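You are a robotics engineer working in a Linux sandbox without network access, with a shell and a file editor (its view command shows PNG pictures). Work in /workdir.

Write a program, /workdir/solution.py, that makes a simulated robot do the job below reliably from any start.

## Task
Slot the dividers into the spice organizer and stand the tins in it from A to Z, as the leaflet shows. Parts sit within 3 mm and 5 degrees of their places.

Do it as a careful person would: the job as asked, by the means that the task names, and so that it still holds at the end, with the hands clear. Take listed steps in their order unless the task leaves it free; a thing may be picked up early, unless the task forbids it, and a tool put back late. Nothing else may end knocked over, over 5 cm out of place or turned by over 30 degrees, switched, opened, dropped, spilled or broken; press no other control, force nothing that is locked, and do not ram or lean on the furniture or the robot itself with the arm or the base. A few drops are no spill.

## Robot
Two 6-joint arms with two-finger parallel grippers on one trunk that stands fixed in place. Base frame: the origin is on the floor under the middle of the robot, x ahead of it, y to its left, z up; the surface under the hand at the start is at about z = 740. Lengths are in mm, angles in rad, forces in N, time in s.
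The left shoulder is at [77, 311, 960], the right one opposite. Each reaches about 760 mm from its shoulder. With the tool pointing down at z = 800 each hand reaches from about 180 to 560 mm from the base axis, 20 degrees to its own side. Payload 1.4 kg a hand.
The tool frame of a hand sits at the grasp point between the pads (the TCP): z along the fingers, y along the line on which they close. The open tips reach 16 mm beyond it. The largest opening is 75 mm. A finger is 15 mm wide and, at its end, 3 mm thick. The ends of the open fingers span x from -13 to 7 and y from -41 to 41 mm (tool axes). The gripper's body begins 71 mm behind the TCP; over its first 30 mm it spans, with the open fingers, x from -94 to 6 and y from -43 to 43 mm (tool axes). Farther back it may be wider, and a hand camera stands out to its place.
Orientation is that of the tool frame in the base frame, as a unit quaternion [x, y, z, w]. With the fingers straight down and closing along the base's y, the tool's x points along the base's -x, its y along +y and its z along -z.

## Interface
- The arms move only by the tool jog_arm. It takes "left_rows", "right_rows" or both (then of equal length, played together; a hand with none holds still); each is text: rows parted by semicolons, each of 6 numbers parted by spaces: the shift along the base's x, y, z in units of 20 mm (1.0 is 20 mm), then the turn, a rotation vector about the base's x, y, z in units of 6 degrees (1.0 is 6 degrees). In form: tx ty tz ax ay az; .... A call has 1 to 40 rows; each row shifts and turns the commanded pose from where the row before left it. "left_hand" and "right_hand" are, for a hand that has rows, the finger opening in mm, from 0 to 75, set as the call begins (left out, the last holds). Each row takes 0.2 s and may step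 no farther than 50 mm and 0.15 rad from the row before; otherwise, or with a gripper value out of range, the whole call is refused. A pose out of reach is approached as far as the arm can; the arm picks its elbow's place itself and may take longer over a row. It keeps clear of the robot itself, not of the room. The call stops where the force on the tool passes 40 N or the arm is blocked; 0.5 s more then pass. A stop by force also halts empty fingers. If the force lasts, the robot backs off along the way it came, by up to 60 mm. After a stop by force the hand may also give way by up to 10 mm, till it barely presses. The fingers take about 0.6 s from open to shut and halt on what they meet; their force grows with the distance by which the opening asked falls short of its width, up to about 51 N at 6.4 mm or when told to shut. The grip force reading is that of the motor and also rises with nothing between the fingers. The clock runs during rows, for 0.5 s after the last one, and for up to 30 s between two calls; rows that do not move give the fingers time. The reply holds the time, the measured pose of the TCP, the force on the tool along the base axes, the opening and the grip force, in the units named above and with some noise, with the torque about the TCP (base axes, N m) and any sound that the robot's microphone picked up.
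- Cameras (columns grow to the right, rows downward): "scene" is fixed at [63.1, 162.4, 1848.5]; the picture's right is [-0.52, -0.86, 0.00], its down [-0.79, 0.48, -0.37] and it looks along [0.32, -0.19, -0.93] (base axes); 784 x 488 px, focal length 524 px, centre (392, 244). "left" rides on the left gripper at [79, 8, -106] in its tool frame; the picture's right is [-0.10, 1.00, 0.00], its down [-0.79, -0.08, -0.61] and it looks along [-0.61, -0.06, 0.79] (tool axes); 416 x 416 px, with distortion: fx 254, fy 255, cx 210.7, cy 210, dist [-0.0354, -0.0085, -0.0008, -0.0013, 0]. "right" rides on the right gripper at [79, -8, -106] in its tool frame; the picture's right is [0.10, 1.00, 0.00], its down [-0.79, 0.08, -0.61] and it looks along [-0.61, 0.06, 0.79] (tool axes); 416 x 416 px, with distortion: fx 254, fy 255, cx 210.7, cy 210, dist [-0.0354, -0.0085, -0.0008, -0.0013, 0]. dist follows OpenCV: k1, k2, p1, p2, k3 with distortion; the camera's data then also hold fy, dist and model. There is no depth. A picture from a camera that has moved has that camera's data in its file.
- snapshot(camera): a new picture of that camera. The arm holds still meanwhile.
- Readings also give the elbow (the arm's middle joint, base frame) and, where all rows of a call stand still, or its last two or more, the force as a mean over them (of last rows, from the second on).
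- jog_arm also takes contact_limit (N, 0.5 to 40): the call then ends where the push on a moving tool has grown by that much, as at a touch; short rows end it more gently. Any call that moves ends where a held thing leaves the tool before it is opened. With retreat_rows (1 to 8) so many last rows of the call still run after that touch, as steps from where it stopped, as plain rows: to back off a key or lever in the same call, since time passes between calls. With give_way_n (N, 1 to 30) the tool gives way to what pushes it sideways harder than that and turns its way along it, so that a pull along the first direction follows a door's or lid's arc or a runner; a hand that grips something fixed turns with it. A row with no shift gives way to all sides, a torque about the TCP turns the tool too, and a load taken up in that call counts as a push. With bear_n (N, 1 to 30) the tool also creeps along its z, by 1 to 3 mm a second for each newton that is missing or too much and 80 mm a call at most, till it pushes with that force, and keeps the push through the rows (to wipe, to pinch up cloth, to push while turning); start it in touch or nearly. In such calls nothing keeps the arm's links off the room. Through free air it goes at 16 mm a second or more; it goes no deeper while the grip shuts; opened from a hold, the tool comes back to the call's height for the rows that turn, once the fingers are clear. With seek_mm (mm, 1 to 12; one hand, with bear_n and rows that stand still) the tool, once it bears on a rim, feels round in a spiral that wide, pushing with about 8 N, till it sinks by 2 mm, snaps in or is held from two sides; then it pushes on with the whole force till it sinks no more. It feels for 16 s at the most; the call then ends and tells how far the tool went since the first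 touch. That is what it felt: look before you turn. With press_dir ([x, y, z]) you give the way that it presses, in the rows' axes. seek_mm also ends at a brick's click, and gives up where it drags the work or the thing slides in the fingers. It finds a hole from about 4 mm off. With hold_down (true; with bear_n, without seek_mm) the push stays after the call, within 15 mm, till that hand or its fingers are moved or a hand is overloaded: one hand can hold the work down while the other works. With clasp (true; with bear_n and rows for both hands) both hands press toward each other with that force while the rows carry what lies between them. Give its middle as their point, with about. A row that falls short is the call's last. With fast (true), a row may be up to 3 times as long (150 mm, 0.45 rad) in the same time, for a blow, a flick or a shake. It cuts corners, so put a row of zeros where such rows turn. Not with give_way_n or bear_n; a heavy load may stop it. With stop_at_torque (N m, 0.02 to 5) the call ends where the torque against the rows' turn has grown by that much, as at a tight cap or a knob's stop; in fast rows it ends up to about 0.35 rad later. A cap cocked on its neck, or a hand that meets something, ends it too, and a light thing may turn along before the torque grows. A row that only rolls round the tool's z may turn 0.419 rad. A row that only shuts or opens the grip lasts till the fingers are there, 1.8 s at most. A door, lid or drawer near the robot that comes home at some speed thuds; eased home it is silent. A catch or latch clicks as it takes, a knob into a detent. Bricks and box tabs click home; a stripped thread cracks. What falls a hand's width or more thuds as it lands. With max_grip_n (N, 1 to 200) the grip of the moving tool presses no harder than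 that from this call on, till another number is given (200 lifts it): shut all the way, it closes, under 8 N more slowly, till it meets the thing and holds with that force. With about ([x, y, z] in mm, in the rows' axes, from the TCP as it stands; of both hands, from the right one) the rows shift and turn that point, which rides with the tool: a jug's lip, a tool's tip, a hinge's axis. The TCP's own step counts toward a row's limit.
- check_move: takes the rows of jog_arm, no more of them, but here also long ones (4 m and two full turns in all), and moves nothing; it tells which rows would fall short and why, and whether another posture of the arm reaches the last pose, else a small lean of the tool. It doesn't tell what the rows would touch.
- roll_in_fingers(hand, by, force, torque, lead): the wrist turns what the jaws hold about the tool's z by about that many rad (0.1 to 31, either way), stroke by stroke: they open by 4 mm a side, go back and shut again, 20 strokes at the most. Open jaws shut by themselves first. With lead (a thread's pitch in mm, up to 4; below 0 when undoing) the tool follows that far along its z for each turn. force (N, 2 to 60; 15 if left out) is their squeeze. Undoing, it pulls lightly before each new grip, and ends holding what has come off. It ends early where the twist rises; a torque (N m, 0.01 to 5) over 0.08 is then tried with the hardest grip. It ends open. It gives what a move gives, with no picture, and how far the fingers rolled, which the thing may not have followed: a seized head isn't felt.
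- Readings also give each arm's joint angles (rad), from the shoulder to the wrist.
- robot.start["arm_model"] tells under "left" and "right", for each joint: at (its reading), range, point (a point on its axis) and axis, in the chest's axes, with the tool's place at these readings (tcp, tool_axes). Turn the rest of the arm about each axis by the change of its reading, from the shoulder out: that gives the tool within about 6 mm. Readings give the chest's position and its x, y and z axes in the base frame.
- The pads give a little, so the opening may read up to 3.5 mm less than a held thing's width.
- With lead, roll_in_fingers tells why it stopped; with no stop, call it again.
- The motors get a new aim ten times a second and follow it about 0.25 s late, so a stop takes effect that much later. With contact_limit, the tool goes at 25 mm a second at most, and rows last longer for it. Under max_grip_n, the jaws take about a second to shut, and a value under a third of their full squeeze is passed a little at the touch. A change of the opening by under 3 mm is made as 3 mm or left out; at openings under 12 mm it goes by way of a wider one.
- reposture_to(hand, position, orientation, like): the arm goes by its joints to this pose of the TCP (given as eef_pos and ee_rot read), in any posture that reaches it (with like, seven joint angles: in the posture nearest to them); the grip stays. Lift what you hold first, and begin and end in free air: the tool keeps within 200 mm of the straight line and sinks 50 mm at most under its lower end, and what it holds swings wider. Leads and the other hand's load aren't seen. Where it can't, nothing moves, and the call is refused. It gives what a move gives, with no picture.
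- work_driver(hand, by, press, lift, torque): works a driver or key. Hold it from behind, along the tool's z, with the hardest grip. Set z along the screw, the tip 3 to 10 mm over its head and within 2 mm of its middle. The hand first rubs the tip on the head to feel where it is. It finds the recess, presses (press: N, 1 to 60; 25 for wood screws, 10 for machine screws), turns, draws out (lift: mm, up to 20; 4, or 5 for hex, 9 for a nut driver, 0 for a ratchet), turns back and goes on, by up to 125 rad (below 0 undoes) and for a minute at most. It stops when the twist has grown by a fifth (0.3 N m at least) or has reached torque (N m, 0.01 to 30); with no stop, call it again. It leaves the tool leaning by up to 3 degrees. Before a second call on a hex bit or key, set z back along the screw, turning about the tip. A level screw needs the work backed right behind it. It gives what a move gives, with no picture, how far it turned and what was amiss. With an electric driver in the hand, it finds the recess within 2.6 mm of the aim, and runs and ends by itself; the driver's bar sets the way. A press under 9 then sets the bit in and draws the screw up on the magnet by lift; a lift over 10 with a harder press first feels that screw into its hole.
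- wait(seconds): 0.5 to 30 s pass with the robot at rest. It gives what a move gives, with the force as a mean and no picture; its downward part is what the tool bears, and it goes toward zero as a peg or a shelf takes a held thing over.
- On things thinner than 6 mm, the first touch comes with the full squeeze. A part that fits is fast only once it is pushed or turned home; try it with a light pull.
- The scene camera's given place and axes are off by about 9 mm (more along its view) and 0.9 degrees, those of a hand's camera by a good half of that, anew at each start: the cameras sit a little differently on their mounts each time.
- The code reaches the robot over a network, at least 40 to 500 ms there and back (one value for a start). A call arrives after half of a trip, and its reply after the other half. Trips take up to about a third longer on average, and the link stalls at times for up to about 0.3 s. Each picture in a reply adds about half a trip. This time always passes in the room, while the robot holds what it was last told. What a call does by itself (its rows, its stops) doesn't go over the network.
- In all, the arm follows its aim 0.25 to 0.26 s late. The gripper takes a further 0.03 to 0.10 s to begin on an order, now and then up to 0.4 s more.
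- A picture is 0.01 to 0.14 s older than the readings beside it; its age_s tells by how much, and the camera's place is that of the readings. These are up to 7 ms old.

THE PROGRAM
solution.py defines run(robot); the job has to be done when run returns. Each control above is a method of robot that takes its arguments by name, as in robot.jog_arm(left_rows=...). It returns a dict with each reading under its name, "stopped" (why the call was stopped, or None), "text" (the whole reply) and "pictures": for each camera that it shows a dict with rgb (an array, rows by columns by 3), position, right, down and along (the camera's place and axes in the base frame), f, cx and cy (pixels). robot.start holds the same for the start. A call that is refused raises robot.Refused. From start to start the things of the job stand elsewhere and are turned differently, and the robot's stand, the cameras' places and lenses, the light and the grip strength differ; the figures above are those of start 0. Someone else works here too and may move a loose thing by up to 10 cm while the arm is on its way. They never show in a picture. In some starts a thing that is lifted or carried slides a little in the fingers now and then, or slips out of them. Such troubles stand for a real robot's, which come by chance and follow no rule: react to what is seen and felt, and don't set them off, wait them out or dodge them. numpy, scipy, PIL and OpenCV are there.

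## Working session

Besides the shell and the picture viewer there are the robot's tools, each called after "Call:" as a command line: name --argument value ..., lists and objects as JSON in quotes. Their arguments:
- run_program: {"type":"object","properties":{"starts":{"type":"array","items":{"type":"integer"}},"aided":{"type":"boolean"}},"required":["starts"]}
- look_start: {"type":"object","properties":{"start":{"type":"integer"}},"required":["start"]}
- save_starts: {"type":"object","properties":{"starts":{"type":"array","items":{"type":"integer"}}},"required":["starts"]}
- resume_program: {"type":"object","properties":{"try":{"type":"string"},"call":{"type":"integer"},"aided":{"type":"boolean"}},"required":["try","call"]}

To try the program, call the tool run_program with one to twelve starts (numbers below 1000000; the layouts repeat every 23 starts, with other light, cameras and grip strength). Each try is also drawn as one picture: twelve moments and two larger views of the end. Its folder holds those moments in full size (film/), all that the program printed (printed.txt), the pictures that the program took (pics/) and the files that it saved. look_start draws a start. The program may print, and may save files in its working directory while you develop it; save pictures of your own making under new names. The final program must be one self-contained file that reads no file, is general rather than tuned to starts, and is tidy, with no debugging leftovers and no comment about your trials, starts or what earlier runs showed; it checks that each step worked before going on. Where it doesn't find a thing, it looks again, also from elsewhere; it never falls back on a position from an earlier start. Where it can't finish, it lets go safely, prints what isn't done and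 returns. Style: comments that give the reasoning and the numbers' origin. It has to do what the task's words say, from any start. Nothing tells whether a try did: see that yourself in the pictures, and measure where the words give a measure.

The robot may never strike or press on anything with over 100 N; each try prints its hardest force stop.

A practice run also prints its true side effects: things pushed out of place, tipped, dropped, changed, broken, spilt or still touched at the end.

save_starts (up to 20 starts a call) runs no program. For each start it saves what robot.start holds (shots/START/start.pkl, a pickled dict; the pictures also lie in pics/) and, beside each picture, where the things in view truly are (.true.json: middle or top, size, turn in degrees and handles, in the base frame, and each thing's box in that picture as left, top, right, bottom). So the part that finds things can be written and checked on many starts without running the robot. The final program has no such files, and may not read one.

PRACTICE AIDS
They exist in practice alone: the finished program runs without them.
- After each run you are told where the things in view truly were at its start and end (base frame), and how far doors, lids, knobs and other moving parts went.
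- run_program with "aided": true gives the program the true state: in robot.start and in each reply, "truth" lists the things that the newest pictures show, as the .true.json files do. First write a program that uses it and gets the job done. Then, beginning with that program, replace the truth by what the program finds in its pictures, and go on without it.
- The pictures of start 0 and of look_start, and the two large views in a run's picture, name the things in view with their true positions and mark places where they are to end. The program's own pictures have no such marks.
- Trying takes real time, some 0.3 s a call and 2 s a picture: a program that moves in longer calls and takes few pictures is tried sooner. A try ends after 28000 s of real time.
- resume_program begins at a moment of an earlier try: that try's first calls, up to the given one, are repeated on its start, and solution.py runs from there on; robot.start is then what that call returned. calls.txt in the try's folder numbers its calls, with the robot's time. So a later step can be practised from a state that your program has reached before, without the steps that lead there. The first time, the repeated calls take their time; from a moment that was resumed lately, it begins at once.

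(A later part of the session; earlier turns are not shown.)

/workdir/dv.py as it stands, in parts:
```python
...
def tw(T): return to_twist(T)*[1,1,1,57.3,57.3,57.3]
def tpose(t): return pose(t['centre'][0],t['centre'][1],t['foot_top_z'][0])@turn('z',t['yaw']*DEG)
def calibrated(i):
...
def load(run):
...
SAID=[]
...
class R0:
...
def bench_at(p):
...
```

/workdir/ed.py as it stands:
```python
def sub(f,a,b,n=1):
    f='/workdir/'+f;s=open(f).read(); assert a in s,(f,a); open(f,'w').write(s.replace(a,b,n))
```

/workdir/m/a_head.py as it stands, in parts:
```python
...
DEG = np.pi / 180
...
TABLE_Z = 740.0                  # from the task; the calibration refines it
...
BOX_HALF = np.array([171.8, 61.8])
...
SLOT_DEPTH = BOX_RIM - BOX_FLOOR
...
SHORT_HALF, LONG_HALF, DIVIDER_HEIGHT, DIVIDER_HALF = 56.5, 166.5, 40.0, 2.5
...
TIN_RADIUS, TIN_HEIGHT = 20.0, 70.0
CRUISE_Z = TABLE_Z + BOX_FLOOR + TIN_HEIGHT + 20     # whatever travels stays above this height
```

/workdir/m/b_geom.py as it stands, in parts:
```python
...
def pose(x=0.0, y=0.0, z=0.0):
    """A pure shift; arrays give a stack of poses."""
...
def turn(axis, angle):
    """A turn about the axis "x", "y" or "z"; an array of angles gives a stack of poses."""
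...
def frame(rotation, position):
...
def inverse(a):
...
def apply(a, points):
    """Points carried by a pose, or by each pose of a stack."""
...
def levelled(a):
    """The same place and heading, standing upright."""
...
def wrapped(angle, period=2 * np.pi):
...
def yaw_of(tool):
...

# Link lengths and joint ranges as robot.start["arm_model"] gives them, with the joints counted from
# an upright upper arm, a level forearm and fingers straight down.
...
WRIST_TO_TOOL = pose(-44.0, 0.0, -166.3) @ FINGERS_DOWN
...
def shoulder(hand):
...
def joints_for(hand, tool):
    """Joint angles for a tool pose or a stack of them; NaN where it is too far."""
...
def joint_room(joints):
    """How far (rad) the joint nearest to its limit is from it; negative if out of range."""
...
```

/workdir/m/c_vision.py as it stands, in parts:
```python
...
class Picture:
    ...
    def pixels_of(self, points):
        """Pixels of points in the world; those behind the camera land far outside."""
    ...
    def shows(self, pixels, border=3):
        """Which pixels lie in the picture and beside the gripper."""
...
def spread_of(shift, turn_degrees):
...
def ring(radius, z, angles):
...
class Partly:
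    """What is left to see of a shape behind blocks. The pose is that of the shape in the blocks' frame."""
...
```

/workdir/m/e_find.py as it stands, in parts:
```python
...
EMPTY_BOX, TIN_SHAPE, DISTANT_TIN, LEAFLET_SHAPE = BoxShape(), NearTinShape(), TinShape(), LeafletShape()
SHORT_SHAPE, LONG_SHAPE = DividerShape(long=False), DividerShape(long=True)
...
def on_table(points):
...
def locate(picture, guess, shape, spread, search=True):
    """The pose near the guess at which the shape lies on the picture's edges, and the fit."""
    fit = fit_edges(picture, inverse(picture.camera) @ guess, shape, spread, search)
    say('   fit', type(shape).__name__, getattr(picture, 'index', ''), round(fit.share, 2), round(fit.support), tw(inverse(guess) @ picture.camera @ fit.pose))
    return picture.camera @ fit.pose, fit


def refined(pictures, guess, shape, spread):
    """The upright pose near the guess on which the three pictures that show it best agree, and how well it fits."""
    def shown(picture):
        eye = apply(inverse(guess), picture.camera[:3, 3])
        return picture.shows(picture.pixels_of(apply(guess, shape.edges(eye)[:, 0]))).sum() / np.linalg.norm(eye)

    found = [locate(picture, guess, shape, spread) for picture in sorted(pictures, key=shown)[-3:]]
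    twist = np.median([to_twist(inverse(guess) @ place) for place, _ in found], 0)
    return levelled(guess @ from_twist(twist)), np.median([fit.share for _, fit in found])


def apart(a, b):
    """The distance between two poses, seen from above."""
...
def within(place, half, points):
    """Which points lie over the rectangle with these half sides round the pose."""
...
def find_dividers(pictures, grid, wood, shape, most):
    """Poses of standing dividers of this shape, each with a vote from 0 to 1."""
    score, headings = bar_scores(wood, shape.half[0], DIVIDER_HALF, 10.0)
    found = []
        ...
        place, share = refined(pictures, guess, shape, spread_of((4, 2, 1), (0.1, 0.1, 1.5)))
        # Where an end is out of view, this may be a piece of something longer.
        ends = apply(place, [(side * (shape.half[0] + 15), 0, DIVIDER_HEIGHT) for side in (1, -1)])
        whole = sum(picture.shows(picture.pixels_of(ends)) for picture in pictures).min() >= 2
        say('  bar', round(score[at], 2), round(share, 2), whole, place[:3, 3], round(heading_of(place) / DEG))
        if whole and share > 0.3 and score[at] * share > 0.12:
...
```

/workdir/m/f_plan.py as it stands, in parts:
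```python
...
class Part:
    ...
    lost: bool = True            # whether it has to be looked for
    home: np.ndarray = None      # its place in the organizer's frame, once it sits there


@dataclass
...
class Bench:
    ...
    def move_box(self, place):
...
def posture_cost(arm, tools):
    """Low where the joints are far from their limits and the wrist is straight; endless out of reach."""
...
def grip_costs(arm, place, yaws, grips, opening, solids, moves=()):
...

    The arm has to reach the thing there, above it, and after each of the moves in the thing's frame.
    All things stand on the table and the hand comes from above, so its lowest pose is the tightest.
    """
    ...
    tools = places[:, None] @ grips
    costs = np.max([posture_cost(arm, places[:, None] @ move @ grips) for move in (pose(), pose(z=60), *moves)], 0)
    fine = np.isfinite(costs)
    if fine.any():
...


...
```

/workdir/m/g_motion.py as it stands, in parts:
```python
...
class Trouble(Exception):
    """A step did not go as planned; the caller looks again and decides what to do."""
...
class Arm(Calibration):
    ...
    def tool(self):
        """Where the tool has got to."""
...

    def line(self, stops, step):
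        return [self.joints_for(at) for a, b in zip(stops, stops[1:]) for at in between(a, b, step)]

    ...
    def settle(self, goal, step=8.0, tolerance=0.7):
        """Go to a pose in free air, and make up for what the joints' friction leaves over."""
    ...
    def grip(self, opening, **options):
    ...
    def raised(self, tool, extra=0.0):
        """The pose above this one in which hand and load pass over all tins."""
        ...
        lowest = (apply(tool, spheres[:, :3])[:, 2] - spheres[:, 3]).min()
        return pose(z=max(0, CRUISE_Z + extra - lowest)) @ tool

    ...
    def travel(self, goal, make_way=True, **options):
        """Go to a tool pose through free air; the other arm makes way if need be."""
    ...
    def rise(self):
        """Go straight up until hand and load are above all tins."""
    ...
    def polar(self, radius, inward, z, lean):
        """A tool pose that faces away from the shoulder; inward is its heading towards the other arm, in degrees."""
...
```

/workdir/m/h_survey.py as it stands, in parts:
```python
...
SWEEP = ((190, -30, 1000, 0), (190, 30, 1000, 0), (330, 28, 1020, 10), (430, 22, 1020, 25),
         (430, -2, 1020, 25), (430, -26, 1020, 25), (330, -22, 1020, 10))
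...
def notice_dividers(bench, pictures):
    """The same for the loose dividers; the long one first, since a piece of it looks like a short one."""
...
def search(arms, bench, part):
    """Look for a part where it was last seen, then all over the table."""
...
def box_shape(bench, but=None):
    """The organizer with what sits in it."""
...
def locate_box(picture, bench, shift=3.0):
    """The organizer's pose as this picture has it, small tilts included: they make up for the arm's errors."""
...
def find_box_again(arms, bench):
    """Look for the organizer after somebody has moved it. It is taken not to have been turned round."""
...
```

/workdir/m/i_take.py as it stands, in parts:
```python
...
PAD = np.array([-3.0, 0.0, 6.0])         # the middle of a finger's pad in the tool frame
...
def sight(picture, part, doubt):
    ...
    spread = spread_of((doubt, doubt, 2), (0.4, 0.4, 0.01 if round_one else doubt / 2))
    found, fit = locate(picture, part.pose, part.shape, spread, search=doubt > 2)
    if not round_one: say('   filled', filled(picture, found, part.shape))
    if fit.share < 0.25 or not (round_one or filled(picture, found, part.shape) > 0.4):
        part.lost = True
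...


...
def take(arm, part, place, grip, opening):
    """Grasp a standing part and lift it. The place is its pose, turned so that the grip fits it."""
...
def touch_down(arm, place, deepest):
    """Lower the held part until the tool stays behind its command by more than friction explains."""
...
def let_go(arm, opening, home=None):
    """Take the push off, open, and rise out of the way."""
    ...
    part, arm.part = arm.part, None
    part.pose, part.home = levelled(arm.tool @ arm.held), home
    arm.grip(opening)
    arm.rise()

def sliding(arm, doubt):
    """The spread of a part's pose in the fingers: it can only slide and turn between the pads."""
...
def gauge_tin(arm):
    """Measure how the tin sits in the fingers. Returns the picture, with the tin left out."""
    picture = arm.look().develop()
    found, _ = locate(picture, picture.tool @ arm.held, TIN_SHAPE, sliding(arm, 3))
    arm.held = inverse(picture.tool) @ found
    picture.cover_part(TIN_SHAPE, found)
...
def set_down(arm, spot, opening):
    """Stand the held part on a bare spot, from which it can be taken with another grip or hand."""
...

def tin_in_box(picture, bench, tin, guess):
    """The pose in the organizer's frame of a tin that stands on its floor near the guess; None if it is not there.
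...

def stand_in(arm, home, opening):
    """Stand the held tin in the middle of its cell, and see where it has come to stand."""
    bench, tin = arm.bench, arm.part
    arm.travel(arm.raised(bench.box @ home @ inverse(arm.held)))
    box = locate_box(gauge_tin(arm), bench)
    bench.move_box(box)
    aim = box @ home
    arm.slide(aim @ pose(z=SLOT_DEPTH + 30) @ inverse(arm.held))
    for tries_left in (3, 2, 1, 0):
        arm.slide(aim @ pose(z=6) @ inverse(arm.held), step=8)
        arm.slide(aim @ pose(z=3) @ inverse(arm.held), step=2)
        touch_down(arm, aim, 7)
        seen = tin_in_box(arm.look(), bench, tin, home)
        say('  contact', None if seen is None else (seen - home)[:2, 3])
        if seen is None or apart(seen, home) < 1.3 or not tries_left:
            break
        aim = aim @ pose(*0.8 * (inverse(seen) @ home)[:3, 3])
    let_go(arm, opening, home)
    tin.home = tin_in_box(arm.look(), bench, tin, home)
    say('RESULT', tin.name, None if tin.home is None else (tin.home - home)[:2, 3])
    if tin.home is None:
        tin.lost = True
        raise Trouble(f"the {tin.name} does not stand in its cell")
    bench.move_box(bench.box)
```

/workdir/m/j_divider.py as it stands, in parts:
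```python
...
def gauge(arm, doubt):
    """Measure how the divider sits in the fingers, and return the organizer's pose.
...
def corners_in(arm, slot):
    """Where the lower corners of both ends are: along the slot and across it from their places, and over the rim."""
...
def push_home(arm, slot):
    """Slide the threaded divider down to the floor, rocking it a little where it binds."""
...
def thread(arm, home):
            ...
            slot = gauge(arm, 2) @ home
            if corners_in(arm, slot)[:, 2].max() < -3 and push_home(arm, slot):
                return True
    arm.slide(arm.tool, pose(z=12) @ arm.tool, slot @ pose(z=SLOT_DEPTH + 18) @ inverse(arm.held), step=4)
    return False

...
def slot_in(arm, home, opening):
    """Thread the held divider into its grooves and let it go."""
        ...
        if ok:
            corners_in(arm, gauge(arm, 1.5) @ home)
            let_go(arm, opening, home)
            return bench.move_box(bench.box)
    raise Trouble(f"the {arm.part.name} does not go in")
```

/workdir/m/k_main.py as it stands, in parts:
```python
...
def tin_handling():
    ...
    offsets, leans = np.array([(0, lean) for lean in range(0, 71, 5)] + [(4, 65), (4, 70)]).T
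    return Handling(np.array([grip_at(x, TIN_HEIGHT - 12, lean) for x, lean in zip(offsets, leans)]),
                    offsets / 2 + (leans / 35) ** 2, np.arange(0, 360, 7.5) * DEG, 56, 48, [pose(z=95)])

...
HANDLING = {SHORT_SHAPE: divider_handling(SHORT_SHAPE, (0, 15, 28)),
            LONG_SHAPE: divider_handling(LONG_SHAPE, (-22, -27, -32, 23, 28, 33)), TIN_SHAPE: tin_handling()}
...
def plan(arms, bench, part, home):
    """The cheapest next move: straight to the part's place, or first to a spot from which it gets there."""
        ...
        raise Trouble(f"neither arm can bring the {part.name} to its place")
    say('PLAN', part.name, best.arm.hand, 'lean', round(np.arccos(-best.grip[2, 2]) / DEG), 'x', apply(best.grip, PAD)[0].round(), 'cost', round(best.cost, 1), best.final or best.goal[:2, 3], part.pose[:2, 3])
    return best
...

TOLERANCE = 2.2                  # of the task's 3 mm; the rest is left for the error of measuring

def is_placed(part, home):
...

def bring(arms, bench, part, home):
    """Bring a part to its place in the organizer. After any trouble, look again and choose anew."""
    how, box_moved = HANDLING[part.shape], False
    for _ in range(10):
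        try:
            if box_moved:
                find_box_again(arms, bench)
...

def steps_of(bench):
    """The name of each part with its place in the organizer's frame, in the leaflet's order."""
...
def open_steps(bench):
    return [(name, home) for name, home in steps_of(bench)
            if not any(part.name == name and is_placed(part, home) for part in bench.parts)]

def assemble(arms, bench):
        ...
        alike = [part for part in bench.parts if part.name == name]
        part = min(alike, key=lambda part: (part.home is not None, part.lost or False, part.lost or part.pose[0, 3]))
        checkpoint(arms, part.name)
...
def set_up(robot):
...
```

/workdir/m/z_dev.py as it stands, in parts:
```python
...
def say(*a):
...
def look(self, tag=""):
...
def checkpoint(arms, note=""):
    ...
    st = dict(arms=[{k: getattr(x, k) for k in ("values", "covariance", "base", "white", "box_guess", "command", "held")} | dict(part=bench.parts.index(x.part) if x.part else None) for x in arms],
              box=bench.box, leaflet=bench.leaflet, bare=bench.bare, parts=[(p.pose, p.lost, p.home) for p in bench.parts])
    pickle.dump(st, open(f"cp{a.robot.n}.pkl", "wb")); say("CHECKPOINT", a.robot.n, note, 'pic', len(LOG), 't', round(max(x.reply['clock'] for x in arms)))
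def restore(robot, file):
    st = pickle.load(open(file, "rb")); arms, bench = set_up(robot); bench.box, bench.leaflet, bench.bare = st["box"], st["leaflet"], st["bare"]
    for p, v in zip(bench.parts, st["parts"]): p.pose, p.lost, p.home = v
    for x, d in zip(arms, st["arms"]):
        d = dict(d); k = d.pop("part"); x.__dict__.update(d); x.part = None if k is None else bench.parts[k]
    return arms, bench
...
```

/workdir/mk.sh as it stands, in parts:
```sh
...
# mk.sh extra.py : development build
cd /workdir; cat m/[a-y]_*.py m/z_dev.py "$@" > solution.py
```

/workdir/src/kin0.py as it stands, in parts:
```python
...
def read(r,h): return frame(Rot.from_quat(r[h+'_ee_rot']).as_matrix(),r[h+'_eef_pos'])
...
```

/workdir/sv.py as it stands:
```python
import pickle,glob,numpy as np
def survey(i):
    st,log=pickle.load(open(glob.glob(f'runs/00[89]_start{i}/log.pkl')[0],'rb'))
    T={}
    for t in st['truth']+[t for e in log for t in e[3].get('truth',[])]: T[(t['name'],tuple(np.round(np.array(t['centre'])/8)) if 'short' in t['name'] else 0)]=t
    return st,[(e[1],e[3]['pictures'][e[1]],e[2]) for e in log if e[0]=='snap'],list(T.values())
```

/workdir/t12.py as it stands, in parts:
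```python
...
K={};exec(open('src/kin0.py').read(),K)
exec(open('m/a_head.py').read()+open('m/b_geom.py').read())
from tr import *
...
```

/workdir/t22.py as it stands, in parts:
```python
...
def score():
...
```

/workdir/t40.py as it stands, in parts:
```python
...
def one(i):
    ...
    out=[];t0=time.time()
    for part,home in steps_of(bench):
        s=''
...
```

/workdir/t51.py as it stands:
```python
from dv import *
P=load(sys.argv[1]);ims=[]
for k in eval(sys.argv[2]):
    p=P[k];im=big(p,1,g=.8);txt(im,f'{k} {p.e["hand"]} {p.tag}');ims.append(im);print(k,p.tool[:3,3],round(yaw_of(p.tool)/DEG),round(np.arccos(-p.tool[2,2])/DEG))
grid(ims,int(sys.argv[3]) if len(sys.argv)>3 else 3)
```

```bash
cd /workdir && cat > t57.py <<'E'
from dv import *
for run in ('032_start0','032_start7'):
  P=load(run)
  for k,p in enumerate(P[:141]):
    if p.tag.startswith('take') and k>100:
        b=bench_at(p);q=P[k+1].e
        tins=[t for t in b.parts if t.shape is TIN_SHAPE and t.pose is not None]
        t=min(tins,key=lambda t:apart(t.pose,p.tool@pose(z=20)))
        g=pose(*t.pose[:3,3])@turn('z',yaw_of(p.tool)+np.pi);out=[]
        for x in (0,-8,-4,4,8):
            f,fit=locate(p,g@pose(x),TIN_SHAPE,spread_of((3,3,2),(.4,.4,.01)))
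            out.append(f"{fit.share:.2f}/{fit.support:.0f} {tw(inverse(g)@f)[:3].round(1)}")
        print(k,t.name[:5],*out,sep=' | ')
E
python3 t57.py
```

```text
114 | anise | 0.44/53 [-2.3 -0.3 -5.5] | 0.48/57 [-2.9 -0.4 -6. ] | 0.46/55 [-2.6 -0.3 -5.7] | 0.39/46 [-1.5 -0.2 -4.8] | 0.24/29 [ 4.7  0.9 -0.6]
115 | anise | 0.35/39 [-8.6 -0.9 -4.6] | 0.46/52 [-11.   -0.9  -5.2] | 0.43/48 [-10.2  -1.   -5. ] | 0.27/30 [-3.6  0.  -3.1] | 0.20/21 [6.9 1.  0.8]
116 | anise | 0.46/45 [-1.1  0.7 -1.8] | 0.45/45 [-1.9  0.7 -1.8] | 0.46/45 [-1.6  0.7 -1.8] | 0.44/44 [-1.   0.7 -1.8] | 0.46/45 [-0.7  0.8 -1.7]
121 | basil | 0.51/61 [0.9 0.8 0.3] | 0.47/56 [ 0.4  0.7 -0.3] | 0.50/60 [0.7 0.8 0. ] | 0.52/62 [1.1 0.8 0.5] | 0.51/61 [1.2 0.8 0.7]
122 | basil | 0.46/55 [-0.4 -0.1  0.9] | 0.45/53 [-0.7 -0.1  0.7] | 0.46/55 [-0.5 -0.1  0.8] | 0.47/56 [-0.3 -0.1  0.9] | 0.46/55 [-0.2 -0.1  1. ]
123 | basil | 0.42/49 [ 0.6  1.5 -0.3] | 0.42/49 [ 0.3  1.5 -0.3] | 0.42/49 [ 0.5  1.5 -0.3] | 0.42/49 [ 0.8  1.5 -0.2] | 0.41/48 [ 0.9  1.5 -0.2]
130 | basil | 0.50/60 [-3.1  0.9  2.5] | 0.50/60 [-3.3  0.9  2.2] | 0.50/60 [-3.2  0.9  2.4] | 0.50/60 [-3.   1.   2.6] | 0.21/25 [13.2  6.5 -0.7]
131 | basil | 0.39/45 [0.7 0.1 0.3] | 0.39/45 [-0.5 -0.1 -0.7] | 0.38/44 [ 0.2  0.  -0.3] | 0.43/50 [1.  0.2 0.7] | 0.43/49 [1.1 0.2 0.9]
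135 | chili | 0.54/64 [-2.2 -1.4 -0.3] | 0.52/62 [-2.5 -1.4 -0.8] | 0.52/62 [-2.3 -1.4 -0.5] | 0.51/61 [-2.  -1.3 -0. ] | 0.49/58 [-1.7 -1.3  0.3]Traceback (most recent call last):
  File "/workdir/t57.py", line 6, in <module>
    b=bench_at(p);q=P[k+1].e
                    ~^^^^^
IndexError: list index out of range
```

```bash
cd /workdir && sed -i 's/;q=P\[k+1\].e//; s/for run in (.032_start0.,.032_start7.)/for run in ("032_start7",)/' t57.py && python3 t57.py; python3 t51.py 032_start7 '(114,115,116,119,120,140)'; grep -n "" runs/032_start7/log.txt | sed -n '/CHECKPOINT 298/,/at grasp/p' | cut -c1-150
```

```text
102 | anise | 0.56/66 [ 0.1 -0.   1.2] | 0.53/63 [-0.4 -0.   0.8] | 0.55/65 [-0.1 -0.   1. ] | 0.56/67 [ 0.2 -0.   1.4] | 0.56/67 [0.4 0.  1.6]
103 | anise | 0.49/58 [-0.5  0.6  0.2] | 0.51/60 [-1.   0.7 -0.1] | 0.52/61 [-0.6  0.7  0.1] | 0.50/60 [-0.3  0.7  0.3] | 0.50/59 [-0.2  0.7  0.4]
108 | basil | 0.47/56 [-1.   0.4 -0.2] | 0.47/56 [-1.5  0.4 -0.6] | 0.48/57 [-1.4  0.4 -0.4] | 0.46/55 [-0.7  0.5  0.1] | 0.48/57 [-0.3  0.6  0.5]
109 | basil | 0.41/49 [0.  0.  1.3] | 0.39/47 [-0.9 -0.2  0.8] | 0.41/48 [-0.6 -0.1  0.9] | 0.42/49 [0.1 0.1 1.3] | 0.41/48 [0.5 0.1 1.6]
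114 | chili | 0.61/73 [-2.   0.2 -1.3] | 0.28/33 [-6.8  0.2  1.4] | 0.62/74 [-2.1  0.2 -1.5] | 0.59/70 [-1.9  0.2 -1.1] | 0.60/71 [-1.8  0.2 -1. ]
115 | chili | 0.65/77 [ 4.4 -0.1 -2.8] | 0.64/76 [ 4.3 -0.1 -2.8] | 0.62/74 [ 4.3 -0.1 -2.8] | 0.64/76 [ 4.5 -0.1 -2.7] | 0.63/75 [ 4.5 -0.1 -2.6]
119 | chili | 0.61/72 [-0.7 -0.3 -1.3] | 0.29/34 [-6.3 -0.   0.8] | 0.29/35 [-5.7 -0.   1.5] | 0.62/74 [-0.6 -0.3 -1.1] | 0.61/72 [-0.4 -0.4 -0.9]
120 | chili | 0.65/78 [ 3.9 -0.7 -3.4] | 0.66/78 [ 3.8 -0.7 -3.6] | 0.66/79 [ 3.8 -0.7 -3.5] | 0.66/78 [ 4.  -0.7 -3.3] | 0.64/76 [ 4.  -0.7 -3.3]
125 | dill  | 0.53/63 [0.8 3.2 3.6] | 0.49/59 [0.1 3.2 3.1] | 0.50/60 [0.6 3.2 3.4] | 0.53/64 [1.1 3.2 3.8] | 0.54/65 [1.2 3.2 4. ]
126 | dill  | 0.49/58 [2.2 2.  3.3] | 0.45/54 [1.7 2.  3. ] | 0.48/57 [2.  2.  3.2] | 0.50/60 [2.4 1.9 3.5] | 0.50/60 [2.6 2.  3.6]
127 | dill  | 0.48/57 [ 0.5 -0.5  0.8] | 0.47/56 [ 0.2 -0.6  0.6] | 0.47/56 [ 0.3 -0.6  0.6] | 0.49/58 [ 0.7 -0.5  0.9] | 0.47/56 [ 0.9 -0.4  1. ]
133 | dill  | 0.48/57 [1.3 0.2 1.4] | 0.46/55 [1.  0.2 1. ] | 0.47/56 [1.1 0.2 1.1] | 0.47/56 [1.7 0.2 1.8] | 0.48/57 [2.  0.2 2.1]
134 | dill  | 0.43/50 [ 0.5  1.2 -0.3] | 0.40/47 [-0.   1.2 -0.8] | 0.43/50 [ 0.2  1.2 -0.6] | 0.42/49 [ 0.7  1.2 -0.2] | 0.42/49 [1.  1.2 0.1]
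140 | fenne | 0.09/11 [ 4.1 -4.6 -0.6] | 0.07/9 [-2.3 -7.1 -0.8] | 0.07/9 [ 1.1 -5.6 -0.7] | 0.09/11 [ 7.8 -3.2 -0.4] | 0.10/12 [11.  -1.9 -0.3]
114 [ 270.4  -355.4   855.24] -37 10
115 [ 275.49 -363.02  805.78] -38 10
116 [ 241.21 -385.01  937.31] 39 7
119 [ 270.12 -357.06  855.36] -38 10
120 [ 273.81 -361.18  807.61] -37 10
140 [ 470.79 -442.15  854.95] -23 5
358:CHECKPOINT 298 chili tin pic 114 t 644
359:PLAN chili tin right lean 10 x 0.0 cost 1.7 True [ 273.05 -359.25]
360:  SEEN chili tin [ 274.4  -360.37  740.85] vote 0.71 other 0.0 2
361:   fit NearTinShape 114 0.29 29 [-4.97  0.46  1.55  0.05 -0.14  0.  ]
362:   fit NearTinShape 115 0.24 24 [-1.74  0.53  0.23  0.05 -0.1  -0.  ]
363:TROUBLE the chili tin is not where it was
364:  SEEN chili tin [ 273.74 -360.09  741.65] vote 0.83 other 0.0 6
365:PLAN chili tin right lean 10 x 0.0 cost 1.7 True [ 273.74 -360.09]
366:  SEEN chili tin [ 272.99 -358.95  742.12] vote 0.73 other 0.0 1
367:   fit NearTinShape 119 0.26 27 [-6.08  0.    2.73 -0.08 -0.1   0.  ]
368:   fit NearTinShape 120 0.25 25 [-1.53 -0.14  0.58  0.03 -0.02  0.  ]
369:  at grasp [ 1.62  1.12 -0.35  0.02  0.11  0.2 ]
```

View /workdir/v/s.png

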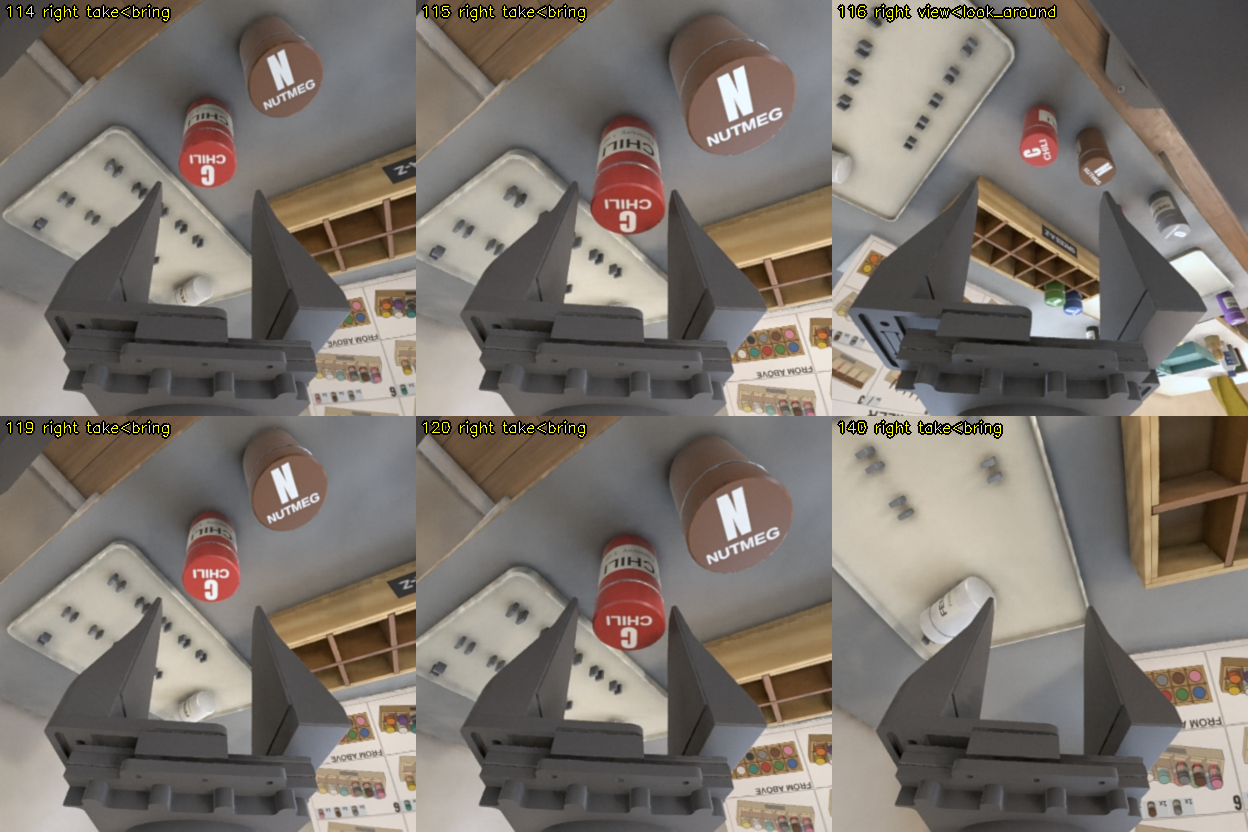

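```bash
cd /workdir && grep -h "ends" runs/032_start7/log.txt | awk '{print}' | grep -E " -4[0-9]\.| -3[0-9]\." | cut -c1-120 | head -8; cat > e2.py <<'E'
from ed import sub
sub('m/e_find.py','''def refined(''','''def locate_tin(picture, guess, spread, shape=TIN_SHAPE, slides=(0,)):
    """The same for a near tin. Its rings are easily taken for each other, so the search starts several times."""
    toward = np.arctan2(*apply(inverse(guess), picture.camera[:3, 3])[1::-1])
    found = [locate(picture, guess @ pose(*ring(nearer, -slide, toward)), shape, spread)
             for nearer, slide in product((0, -4, 4), slides)]
    return max(found, key=lambda outcome: outcome[1].support)


def refined(''')
sub('m/e_find.py',"    say('   fit', type(shape)","    if not isinstance(getattr(shape, 'shape', shape), TinShape): say('   fit', type(shape)")
sub('m/f_plan.py',"""once it sits there
""","""once it sits there
    done: bool = False           # whether it was seen to sit there as it should
""")
sub('m/f_plan.py',"""    The arm has to reach the thing there, above it, and after each of the moves in the thing's frame.
""","""    The arm has to reach the thing there, at cruising height, and after each of the moves in the thing's frame.
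""")
sub('m/f_plan.py',"""    costs = np.max([posture_cost(arm, places[:, None] @ move @ grips) for move in (pose(), pose(z=60), *moves)], 0)
""","""    stops = [tools, pose(z=CRUISE_Z - TABLE_Z) @ tools] + [places[:, None] @ move @ grips for move in moves]
    costs = np.max([posture_cost(arm, stop) for stop in stops], 0)
""")
sub('m/g_motion.py','''    def line(self, stops, step):
        return [self.joints_for(at) for a, b''','''    def reachable(self, tool):
        """The pose itself or, if it is a little too far, the nearest one that is not."""
        inward = shoulder(self.hand) - (tool @ inverse(WRIST_TO_TOOL))[:3, 3]
        options = pose(*np.outer(inward / np.linalg.norm(inward), np.arange(0, 15, 0.5))) @ tool
        return options[np.argmax(joint_room(self.joints_for(options)) > 0.03)]

    def line(self, stops, step):
        return [self.joints_for(self.reachable(at)) for a, b''')
sub('m/g_motion.py',"return pose(z=max(0, CRUISE_Z + extra - lowest)) @ tool","return self.reachable(pose(z=max(0, CRUISE_Z + extra - lowest)) @ tool)")
s=open('m/i_take.py').read()
a=s.index('def tin_in_box');s=s[:a]+'''def stand_in(arm, home, opening):
    """Stand the held tin in its cell."""
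    bench, tin = arm.bench, arm.part
    arm.travel(arm.raised(bench.box @ home @ inverse(arm.held)))
    box = locate_box(gauge_tin(arm), bench)
    bench.move_box(box)
    above = [box @ home @ pose(z=z) @ inverse(arm.held) for z in (TIN_HEIGHT + 5, SLOT_DEPTH + 8, SLOT_DEPTH - 10, 5)]
    arm.slide(*above[:2])
    arm.slide(above[2], step=4, touching=True)
    say('  entry', (arm.tool - arm.aim)[:3, 3])
    if (arm.tool - arm.aim)[2, 3] > 6:
        raise Trouble(f"the {tin.name} caught on the edge of its cell")
    arm.slide(above[3], step=8)
    touch_down(arm, box @ home @ pose(z=2), 11)
    let_go(arm, opening, home)


def tin_in_box(picture, bench, tin, box):
    """The pose in the organizer's frame of a tin that stands in its cell; None if it is not there.

    One picture tells a tin's distance only roughly. Here the floor's known height makes up for that.
    """
    outside = Partly(TIN_SHAPE, box_shape(bench, but=tin).blocks, tin.home)
    found, fit = locate_tin(picture, box @ tin.home, spread_of((2.5, 2.5, 0.3), (0.1, 0.1, 0.01)), outside)
    say('   inbox', getattr(picture, 'index', ''), round(fit.share, 2), round(fit.support))
    return pose(*(inverse(box) @ found - tin.home)[:2, 3]) @ tin.home if fit.share > 0.2 else None


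TOLERANCE = 1.5                  # of the task's 3 mm; the rest is left for the error of measuring


def centre(arm, tin, home, grip, opening):
    """Shift a tin that stands in its cell until it is seen in the middle. The home is turned so that the grip fits it."""
    bench = arm.bench
    hover = arm.raised(bench.box @ home @ grip)
    if apart(arm.tool, hover) > 10 or abs(wrapped(yaw_of(arm.tool) - yaw_of(hover))) > 0.1:
        arm.travel(hover, opening=opening)
    for tries_left in (3, 2, 1, 0):
        picture = arm.look()
        box = locate_box(picture, bench)
        tin.home = tin_in_box(picture, bench, tin, box)
        say('RESULT', tin.name, 3 - tries_left, None if tin.home is None else (tin.home - home)[:2, 3])
        if tin.home is None:
            tin.lost = True
            raise Trouble(f"the {tin.name} does not stand in its cell")
        bench.move_box(box)
        tin.done = apart(tin.home, home) < (TOLERANCE if tries_left else 2.2)
        if tin.done or not tries_left:
            return
        error = (tin.home - home)[:3, 3]
        around = box @ pose(*error) @ home @ grip
        arm.slide(pose(z=25) @ around, rest=0)
        arm.settle(around, tolerance=1)
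        # As they shut, the jaws push the tin to their middle.
        seen, tool = tin_in_box(arm.look(), bench, tin, box), arm.tool
        aside = 0 if seen is None else (inverse(tool) @ box @ seen)[1, 3]
        arm.grip(0)
        goal = pose(z=1) @ pose(*-box[:3, :3] @ error) @ tool @ pose(y=aside)
        arm.settle(goal, step=1, tolerance=0.5)
        say('  shift', round(aside, 1), (arm.tool - goal)[:3, 3])
        arm.grip(opening)
        arm.rise()
'''
s=s.replace('''    found, _ = locate(picture, picture.tool @ arm.held, TIN_SHAPE, sliding(arm, 3))
''','''    found, fit = locate_tin(picture, picture.tool @ arm.held, sliding(arm, 3), slides=(0, 7, 14, 21))
    pad = pose(*apply(inverse(arm.held), PAD)); say('  held', getattr(picture, 'index', ''), round(fit.share, 2), round(fit.support), tw(inverse(picture.tool @ arm.held @ pad) @ found @ pad))
''')
s=s.replace('''    found, fit = locate(picture, part.pose, part.shape, spread, search=doubt > 2)
''','''    if round_one:
        found, fit = locate_tin(picture, part.pose, spread)
        say('   sight', getattr(picture, 'index', ''), round(fit.share, 2), round(fit.support), tw(inverse(part.pose) @ found)[:3])
    else:
        found, fit = locate(picture, part.pose, part.shape, spread, search=doubt > 2)
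''').replace("fit.share < 0.25 or not (round_one","fit.share < 0.22 or not (round_one")
open('m/i_take.py','w').write(s)
sub('m/j_divider.py','''            if corners_in(arm, slot)[:, 2].max() < -3 and push_home(arm, slot):
                return True
''','''            if corners_in(arm, slot)[:, 2].max() < -3 and push_home(arm, slot):
                if corners_in(arm, gauge(arm, 1.5) @ home)[:, 2].max() < 1.5 - SLOT_DEPTH:
                    return True
''')
sub('m/j_divider.py','''            corners_in(arm, gauge(arm, 1.5) @ home)
            let_go(arm, opening, home)
            return bench.move_box(bench.box)
''','''            arm.part.done = True
            return let_go(arm, opening, home)
''')
sub('m/i_take.py','''    part.pose, part.home = levelled(arm.tool @ arm.held), home
''','''    part.pose, part.home = levelled(arm.tool @ arm.held) if home is None else arm.bench.box @ home, home
''')
s=open('m/k_main.py').read()
s=s.replace("56, 48, [pose(z=95)])","56, 48, [])").replace("TIN_HEIGHT - 12, lean","TIN_HEIGHT - 13, lean")
a=s.index('TOLERANCE = 2.2');b=s.index('def steps_of')
s=s[:a]+'''def advance(arms, bench, part, home):
    """Make the next move that brings a part to its place in the organizer."""
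    how, move = HANDLING[part.shape], plan(arms, bench, part, home)
    if part.home is None:
        if move.arm.part is None:
            inside = within(bench.box, BOX_HALF, part.pose[:3, 3])
            take(move.arm, part, move.start, move.grip, how.narrow if inside else how.wide)
        if not move.final:
            return set_down(move.arm, move.goal, how.wide)
        if part.shape is not TIN_SHAPE:
            return slot_in(move.arm, inverse(bench.box) @ move.goal, how.narrow)
        stand_in(move.arm, inverse(bench.box) @ move.goal, how.narrow)
        if lean_of(move.grip) > 27 * DEG:        # then the next move finds a steeper view of it
            return
    centre(move.arm, part, inverse(bench.box) @ move.goal, move.grip, how.narrow)


def bring(arms, bench, part, home):
    """Bring a part to its place in the organizer. After any trouble, look again and choose anew."""
    trouble, searches = None, 0
    for _ in range(12):
        try:
            for arm in arms if trouble else ():
                arm.rise()
            if isinstance(trouble, BoxMoved):
                find_box_again(arms, bench)
            trouble = None
            if part.lost:
                searches += 1
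                search(arms, bench, part)
            advance(arms, bench, part, home)
        except Trouble as new:
            trouble = new
            print(f"{trouble}; looking again")
            say('TROUBLE', trouble)
            if 'nowhere' in str(trouble): break
        if part.done:
            return
    raise Trouble(f"the {part.name} could not be brought to its place")


'''+s[b:]
s=s.replace("part.name == name and is_placed(part, home) for","part.name == name and part.done and apart(part.home, home) < 10 for")
s=s.replace('''        bring(arms, bench, part, home)
''','''        try:
            bring(arms, bench, part, home)
        except Trouble as e:
            say('TROUBLE GIVEN UP', e)
            if any(arm.part for arm in arms): raise
''')
s=s.replace("key=lambda part: (part.home is not None, part.lost or False, part.lost or part.pose[0, 3]))","key=lambda part: (part.done, part.lost, part.lost or part.pose[0, 3]))")
s=s.replace("round(np.arccos(-best.grip[2, 2]) / DEG)","round(lean_of(best.grip) / DEG)")
open('m/k_main.py','w').write(s)
sub('m/b_geom.py','''# Link lengths''','''def lean_of(tool):
    return np.arccos(np.clip(-tool[2, 2], -1, 1))


# Link lengths''')
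sub('m/z_dev.py',"parts=[(p.pose, p.lost, p.home) for p in bench.parts])","parts=[(p.pose, p.lost, p.home) for p in bench.parts], done=[p.done for p in bench.parts])")
sub('m/z_dev.py',"""p.pose, p.lost, p.home = v
""","""p.pose, p.lost, p.home = v
    for k, p in enumerate(bench.parts): p.done = st["done"][k] if "done" in st else p.home is not None
""")
E
python3 e2.py && sed -i 's/for part,home in steps_of(bench):/for part,(_,home) in zip(bench.parts,steps_of(bench)):/' t40.py && time python3 t40.py
```

```text
  ends [  0.2  -0.3 -40.6   0.2  -0.5 -40.5] F [0.8  0.92 3.29] held [ 0.83 26.99] -8.9
  ends [  0.1  -0.1 -40.7   0.1   0.4 -40.2] F [-2.13 -0.66  5.42] held [ 1.73 27.94] -9.0
  ends [ -1.9  -0.2 -40.6  -1.9  -0.4 -40.9] F [-0.23 -0.4   6.  ] held [ 3.35 31.22] -4.1
  ends [ -3.5   0.2 -43.1  -3.5  -0.4 -42.5] F [-0.94 -0.01  6.51] held [ 4.7  31.95] -4.6
  ends [  0.6  -0.  -40.    0.6   0.3 -40.5] F [1.73 0.86 6.38] held [ 0.87 27.59] -4.6
  ends [ -0.2   0.1 -41.2  -0.2   0.  -40.8] F [ 2.58 -3.48  5.07] held [-12.87  36.13] -8.7
0 8s 2s ['short!153', 'short!108', 'long ?', 'anise!11', 'orega?', 'peppe?'] r10/1 r10/1 r5/1 r5/1 r10/1 r10/4 l55/4 l45/3 r20/2 l20/2 r20/2 l5/2 r20/2 r20/2 l40/4 l50/5 l20/2 r30/3
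1 8s 2s ['short!149', 'short!109', 'long ?'] r15/1 r10/1 r10/1 r10/1 r10/1 r10/4 r30/2 r20/2 r20/2 r40/3 r30/2 r5/2 l55/5 r20/2 l25/3 l35/3 l40/4 r20/2
2 7s 2s [] r25/2 r15/1 r10/1 r10/1 r10/1 r20/4 l25/2 r35/2 r20/2 l35/3 r40/2 l55/5 l20/2 r30/2 r40/3 l25/3 l30/3 r45/3
3 8s 2s ['short?'] r5/9>l25/1 r30/4 r25/2 r15/1 r15/1 r30/5 l40/3 r40/3 r45/3 l45/4 r25/2 r20/2 l25/2 r35/2 l30/3 l30/3 r20/2 l45/4
4 8s 2s ['short!108', 'short!152', 'short!112', 'long ?'] r15/1 r10/1 r10/1 r5/1 r5/1 r10/4 l40/3 r30/3 r15/2 l20/2 r30/3 l10/2 r0/2 r30/3 r30/3 l55/5 l20/2 l30/3
5 8s 2s ['short!111', 'long ?'] r5/1 r10/1 r10/1 r10/1 r10/1 r10/4 l40/3 l5/2 r10/2 l20/2 r15/2 l45/4 l0/2 r10/2 l15/2 l20/3 l35/3 l45/4
6 8s 3s ['short!151', 'short!108', 'short?', 'long ?', 'ginge!21', 'peppe!18'] r5/1 r5/1 r5/1 r5/1 r5/1 r10/4 l10/2 r20/2 r10/2 l15/2 r5/2 l35/3 l0/1 r15/2 l0/2 l20/2 r10/2 l30/3
7 8s 4s ['short!154', 'short?', 'short?', 'long ?'] r10/1 r10/1 r10/1 r10/1 r10/1 r10/4 r15/2 r20/2 r10/2 r40/3 r10/2 l10/8>r10/2 r10/2 r10/2 r10/2 l45/4 r40/3 r45/4
8 8s 2s ['short!150', 'short!108', 'long ?'] r15/1 r10/1 r10/1 r10/1 r10/1 r10/4 l15/2 r20/2 r20/2 l35/3 r20/2 r10/2 r30/2 r20/2 l20/2 l40/4 l35/3 r35/2
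9 8s 3s ['short!109', 'short!122', 'long ?'] r10/1 r10/1 r5/1 r5/1 r5/1 r10/4 l10/2 l15/2 r10/2 l30/3 r20/2 l45/4 l5/2 r20/2 l25/3 l20/2 l30/3 l40/3
10 8s 2s ['short!123', 'short?', 'short?', 'long ?'] r5/2 r5/1 r5/1 r5/1 r5/1 r10/4 r30/2 l30/2 r35/2 l35/3 r10/2 r5/2 l20/2 r10/2 l15/2 l20/2 l20/2 l20/2
11 8s 2s ['short!158', 'short?', 'long ?'] r10/1 r10/1 r10/1 r10/1 r10/1 r20/5 l20/2 r30/2 r0/2 r35/3 r25/2 r30/2 r5/2 r20/2 l30/3 l45/4 r45/3 r10/2
12 8s 3s ['short!152', 'short!115', 'long ?'] r5/1 r5/1 r5/1 r5/1 r5/1 r10/4 r55/5 l50/4 r5/2 r25/2 r35/3 r5/2 l60/5 r20/2 l40/3 r20/2 l20/2 l10/2
13 8s 3s ['short!152', 'long ?'] r30/5 r20/1 r15/1 r10/1 r10/1 r20/4 l15/2 l5/2 l15/2 l15/2 r30/2 l25/3 l0/1 r30/2 l10/2 l10/2 l20/2 l20/2
14 7s 4s [] r10/8>l15/1 r30/2 r20/1 r15/1 r10/1 r30/5 l20/2 l20/2 r30/2 l35/3 NONE r20/2 r65/6 r30/2 l20/2 l30/3 l30/3 l40/4
15 8s 5s ['short!153', 'short!110', 'long ?'] r15/1 r10/1 r10/1 r10/1 r10/1 r5/4 r40/3 r10/2 r15/2 l20/2 r15/2 l5/2 l10/8>r20/2 r15/2 r20/2 l25/3 l20/2 l10/2
16 8s 2s ['short!151', 'short!108', 'short!113', 'long ?', 'anise!9'] r15/1 r10/1 r10/1 r10/1 r10/1 r20/4 l50/4 l40/4 r40/2 r50/4 r25/2 r55/4 l30/2 r50/4 r40/2 l35/4 l45/4 r45/3
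17 7s 4s [] r20/1 r15/1 r10/1 r10/1 r10/1 r20/5 l30/2 l40/3 r60/5 r40/3 r30/2 l25/9>r15/2 l55/4 r35/2 r15/2 l45/4 r10/2 r50/6
18 8s 3s ['short!146', 'short!108', 'long ?', 'fenne!8'] r15/1 r10/1 r10/1 r10/1 r15/1 r20/4 l55/4 l50/4 r35/3 l40/3 r55/5 l40/3 r20/2 r40/4 r20/2 l50/4 l65/13>r15/2 l55/5
19 6s 2s [] r30/2 r20/1 r15/1 r10/1 r10/1 r20/4 l40/3 r10/2 r35/3 l20/2 r25/3 l10/2 l55/6 r55/5 l35/3 l30/3 l20/2 r50/5
20 7s 2s ['short!155', 'short?', 'short?', 'long ?'] r10/1 r10/1 r5/1 r5/1 r5/1 r10/4 r10/2 r40/3 r10/2 r30/2 r0/2 r15/2 l20/2 r20/2 l30/3 r30/2 r50/4 r50/4
21 7s 2s [] r30/2 r20/1 r15/1 r10/1 r10/1 r20/5 l30/2 l45/4 r30/2 l40/3 r45/3 r20/2 l10/2 l20/2 l20/2 l30/3 l35/3 l45/4
22 7s 4s ['short!150', 'long ?'] r15/1 r10/1 r10/1 r10/1 r10/1 r10/4 l40/3 r20/2 r35/2 r45/3 r20/2 r45/4 r20/2 r30/2 l30/3 l35/3 r20/2 l50/10>r10/2
real	2m1.980s
user	3m45.622s
sys	0m8.726s
```

```bash
cd /workdir && cat > t58.py <<'E'
from dv import *
for i in range(23,46):
    A,P,T=calibrated(i);t=[t for t in T if 'long' in t['name']][0];place=tpose(t)
    ends = apply(place, [(side * (LONG_HALF + 15), 0, DIVIDER_HEIGHT) for side in (1, -1)])
    old=sum(p.shows(p.pixels_of(ends)) for p in P['left']+P['right'])
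    arms,b=set_up(R0);a=arms[1];p=P['right'][0];n=0
    for v in SWEEP:
        p.camera=a.polar(*v)@a.mount; n=n+p.shows(p.pixels_of(ends))
    print(i%23,len(P['right']),ends[:,:2].round().ravel(),old,n)
E
python3 t58.py; grep -h "  bar" runs/032_start{0,7}/log.txt | head -14
```

```text
0 7 [ 630. -548.  268. -548.] [4 1] [3 1]
1 7 [ 642. -542.  280. -524.] [5 1] [4 1]
2 7 [ 700. -496.  338. -496.] [4 3] [4 2]
3 7 [ 687. -443.  325. -431.] [4 2] [3 2]
4 7 [ 644. -498.  280. -498.] [5 1] [4 1]
5 7 [ 586. -462.  224. -474.] [5 1] [4 1]
6 7 [ 544. -498.  180. -498.] [5 1] [4 1]
7 7 [ 593. -601.  231. -613.] [3 1] [2 1]
8 7 [ 640. -513.  278. -495.] [3 1] [3 1]
9 7 [ 588. -488.  224. -488.] [4 1] [4 1]
10 7 [ 529. -478.  167. -484.] [5 1] [4 1]
11 7 [ 596. -623.  234. -661.] [1 1] [1 1]
12 7 [ 572. -538.  210. -538.] [4 1] [4 1]
13 7 [ 614. -413.  256. -469.] [4 1] [3 1]
14 7 [ 676. -438.  312. -438.] [5 2] [3 2]
15 7 [ 575. -497.  213. -479.] [4 1] [4 1]
16 7 [ 694. -548.  330. -548.] [4 1] [3 2]
17 7 [ 691. -552.  329. -540.] [5 2] [3 1]
18 7 [ 694. -598.  330. -598.] [5 2] [4 1]
19 7 [ 694. -448.  330. -448.] [4 3] [3 2]
20 7 [ 594. -598.  230. -598.] [1 1] [3 1]
21 7 [ 688. -441.  324. -441.] [4 3] [4 2]
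22 7 [ 639. -536.  277. -554.] [4 1] [3 1]
  bar 0.78 0.53 True [ 456.35 -547.73  743.73] 0
  bar 0.76 0.69 True [ 350.92 -439.35  744.24] 90
  bar 0.75 0.38 True [ 314.75 -440.6   744.07] 90
  bar 0.68 0.62 True [ 386.95 -438.99  744.27] 91
  bar 0.67 0.68 True [ 422.53 -438.74  743.79] 91
  bar 0.63 0.4 True [ 457.92 -436.78  744.11] 91
  bar 0.61 0.44 True [ 409.34 -611.83  745.13] 3
  bar 0.84 0.57 True [ 264.72 -506.24  744.05] 92
  bar 0.75 0.6 True [ 337.43 -504.67  744.1 ] 92
  bar 0.69 0.52 True [ 301.19 -504.79  744.19] 92
  bar 0.67 0.64 True [ 373.53 -504.45  743.88] 92
  bar 0.61 0.41 True [ 409.08 -502.15  743.96] 92
```

```bash
cd /workdir && cat > e3.py <<'E'
from ed import sub
sub('m/e_find.py','''        # Where an end is out of view, this may be a piece of something longer.
        ends = apply(place, [(side * (shape.half[0] + 15), 0, DIVIDER_HEIGHT) for side in (1, -1)])
        whole = sum(picture.shows(picture.pixels_of(ends)) for picture in pictures).min() >= 2
''','''        # A short one may be a piece of the long one, unless both its ends are in view with no wood beyond them.
        ends = [place @ pose(side * (shape.half[0] + 20), 0, DIVIDER_HEIGHT) for side in (1, -1)]
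        views = min(sum(picture.shows(picture.pixels_of(end[:3, 3])) for picture in pictures) for end in ends)
        beyond = max(wood[within(end, (10, 3), grid)].mean() if on_table(end[:3, 3]) else 0 for end in ends)
        whole = views > 0 if shape is LONG_SHAPE else views > 1 and beyond < 0.5 * score[at]
''')
sub('m/e_find.py',"round(share, 2), whole,","round(share, 2), whole, round(beyond, 2),")
E
python3 e3.py; python3 t40.py | cut -d']' -f1
```

```text
0 7s 2s ['anise!11', 'orega?', 'peppe?'
1 6s 2s [
2 6s 2s [
3 7s 2s ['short?'
4 6s 2s [
5 6s 2s [
6 7s 3s ['short?', 'short?', 'short?', 'ginge!21', 'peppe!18'
7 6s 4s ['short?', 'short?'
8 6s 2s [
9 7s 2s ['short!170'
10 6s 2s ['short?', 'short?', 'short?'
11 7s 2s ['short?', 'short?'
12 7s 2s ['short?', 'short?'
13 6s 2s [
14 7s 3s [
15 6s 4s ['short?'
16 6s 2s ['anise!9'
17 6s 3s [
18 7s 3s ['fenne!8'
19 7s 2s [
20 7s 2s ['short?', 'short?'
21 6s 2s [
22 6s 4s [
```

```bash
cd /workdir && cat > t59.py <<'E'
from dv import *
for i in (6,9,10,12):
    A,P,T=calibrated(23+i);P=P['left']+P['right'];SAID.clear()
    arms,bench=set_up(R0);bench.move_box(tpose(T[0]));notice_dividers(bench,P)
    print(i,[t['centre'][:2] for t in T if 'divider' in t['name']])
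    for s in SAID:
        if s[0]=='  bar':print(*s)
E
python3 t59.py
```

```text
6 [[220.0, -390.0], [256.0, -390.0], [292.0, -390.0], [328.0, -390.0], [364.0, -390.0], [362.0, -498.0]]
  bar 0.93 0.56 True 0.0 [ 360.51 -499.09  743.97] 1
  bar 0.89 0.55 False 0.0 [ 293.79 -391.05  744.47] 90
  bar 0.88 0.51 False 0.0 [ 221.83 -391.79  744.  ] 90
  bar 0.85 0.62 True 0.0 [ 365.48 -390.51  744.28] 90
  bar 0.84 0.57 False 0.0 [ 257.91 -391.08  744.15] 90
  bar 0.82 0.47 True 0.0 [ 329.58 -390.78  744.28] 90
  bar 0.27 0.0 False 0.0 [ 340. -615.  744.] 107
  bar 0.26 0.27 False 0.77 [ 364.1  -450.95  743.87] 88
  bar 0.25 0.09 False 0.04 [ 227.08 -318.51  743.93] 79
  bar 0.25 0.0 False 0.19 [ 217.5 -465.   744. ] 83
  bar 0.24 0.15 False 0.41 [ 253.2  -456.03  743.87] 83
  bar 0.24 0.19 True 0.0 [ 314.07 -385.98  744.19] 116
9 [[263.0, -380.0], [299.0, -380.0], [335.0, -380.0], [371.0, -380.0], [407.0, -380.0], [406.0, -488.0]]
  bar 0.92 0.55 True 0.0 [ 403.74 -488.51  743.57] 0
  bar 0.82 0.56 False 0.0 [ 262.37 -380.23  743.85] 90
  bar 0.76 0.67 True 0.0 [ 370.54 -379.98  743.75] 90
  bar 0.75 0.67 True 0.0 [ 334.56 -380.14  744.05] 90
  bar 0.7 0.64 True 0.0 [ 298.53 -379.29  743.64] 90
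  bar 0.7 0.52 True 0.0 [ 405.45 -380.13  743.79] 90
  bar 0.56 0.31 True 0.0 [ 342.64 -209.23  744.17] 88
10 [[204.0, -375.0], [240.0, -375.0], [276.0, -374.0], [312.0, -373.0], [348.0, -373.0], [348.0, -481.0]]
  bar 0.88 0.51 True 0.0 [ 346.94 -479.27  743.94] 1
  bar 0.93 0.61 False 0.0 [ 237.7  -373.67  744.04] 90
  bar 0.92 0.5 False 0.0 [ 274.5  -372.65  743.79] 91
  bar 0.88 0.51 False 0.0 [ 202.51 -374.14  743.96] 90
  bar 0.8 0.47 True 0.0 [ 309.7  -372.27  743.57] 91
  bar 0.77 0.54 True 0.0 [ 346.57 -371.75  743.4 ] 91
  bar 0.26 0.07 True 0.0 [544.91 454.18 744.1 ] 24
  bar 0.26 0.0 False 0.14 [ 235. -445.  744.] 83
  bar 0.25 0.0 False 0.05 [ 200.  -447.5  744. ] 83
  bar 0.25 0.08 False 0.19 [ 199.88 -302.51  743.92] 96
  bar 0.25 0.0 False 0.0 [217.5 545.  744. ] 165
  bar 0.24 0.12 True 0.11 [ 233.03 -299.85  743.97] 99
12 [[249.0, -430.0], [285.0, -430.0], [321.0, -430.0], [357.0, -430.0], [393.0, -430.0], [391.0, -538.0]]
  bar 0.95 0.5 True 0.0 [ 390.81 -539.3   743.94] 0
  bar 0.89 0.48 False 0.0 [ 248.06 -430.96  744.  ] 89
  bar 0.83 0.62 True 0.0 [ 357.06 -430.77  744.01] 90
  bar 0.82 0.53 False 0.0 [ 284.52 -430.89  743.64] 90
  bar 0.76 0.6 True 0.0 [ 320.56 -430.83  744.05] 90
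  bar 0.72 0.5 True 0.0 [ 392.47 -430.83  743.72] 90
  bar 0.46 0.06 False 0.0 [179.73 346.44 744.  ] 76
  bar 0.46 0.07 False 0.58 [186.09 204.53 744.02] 100
  bar 0.45 0.08 False 0.09 [ 182.72 -355.04  744.02] 79
  bar 0.43 0.04 False 0.05 [ 185.05 -257.49  744.  ] 100
  bar 0.4 0.07 False 0.01 [181.66 278.38 744.03] 104
  bar 0.4 0.0 False 0.06 [ 177.5 -450.   744. ] 76
```

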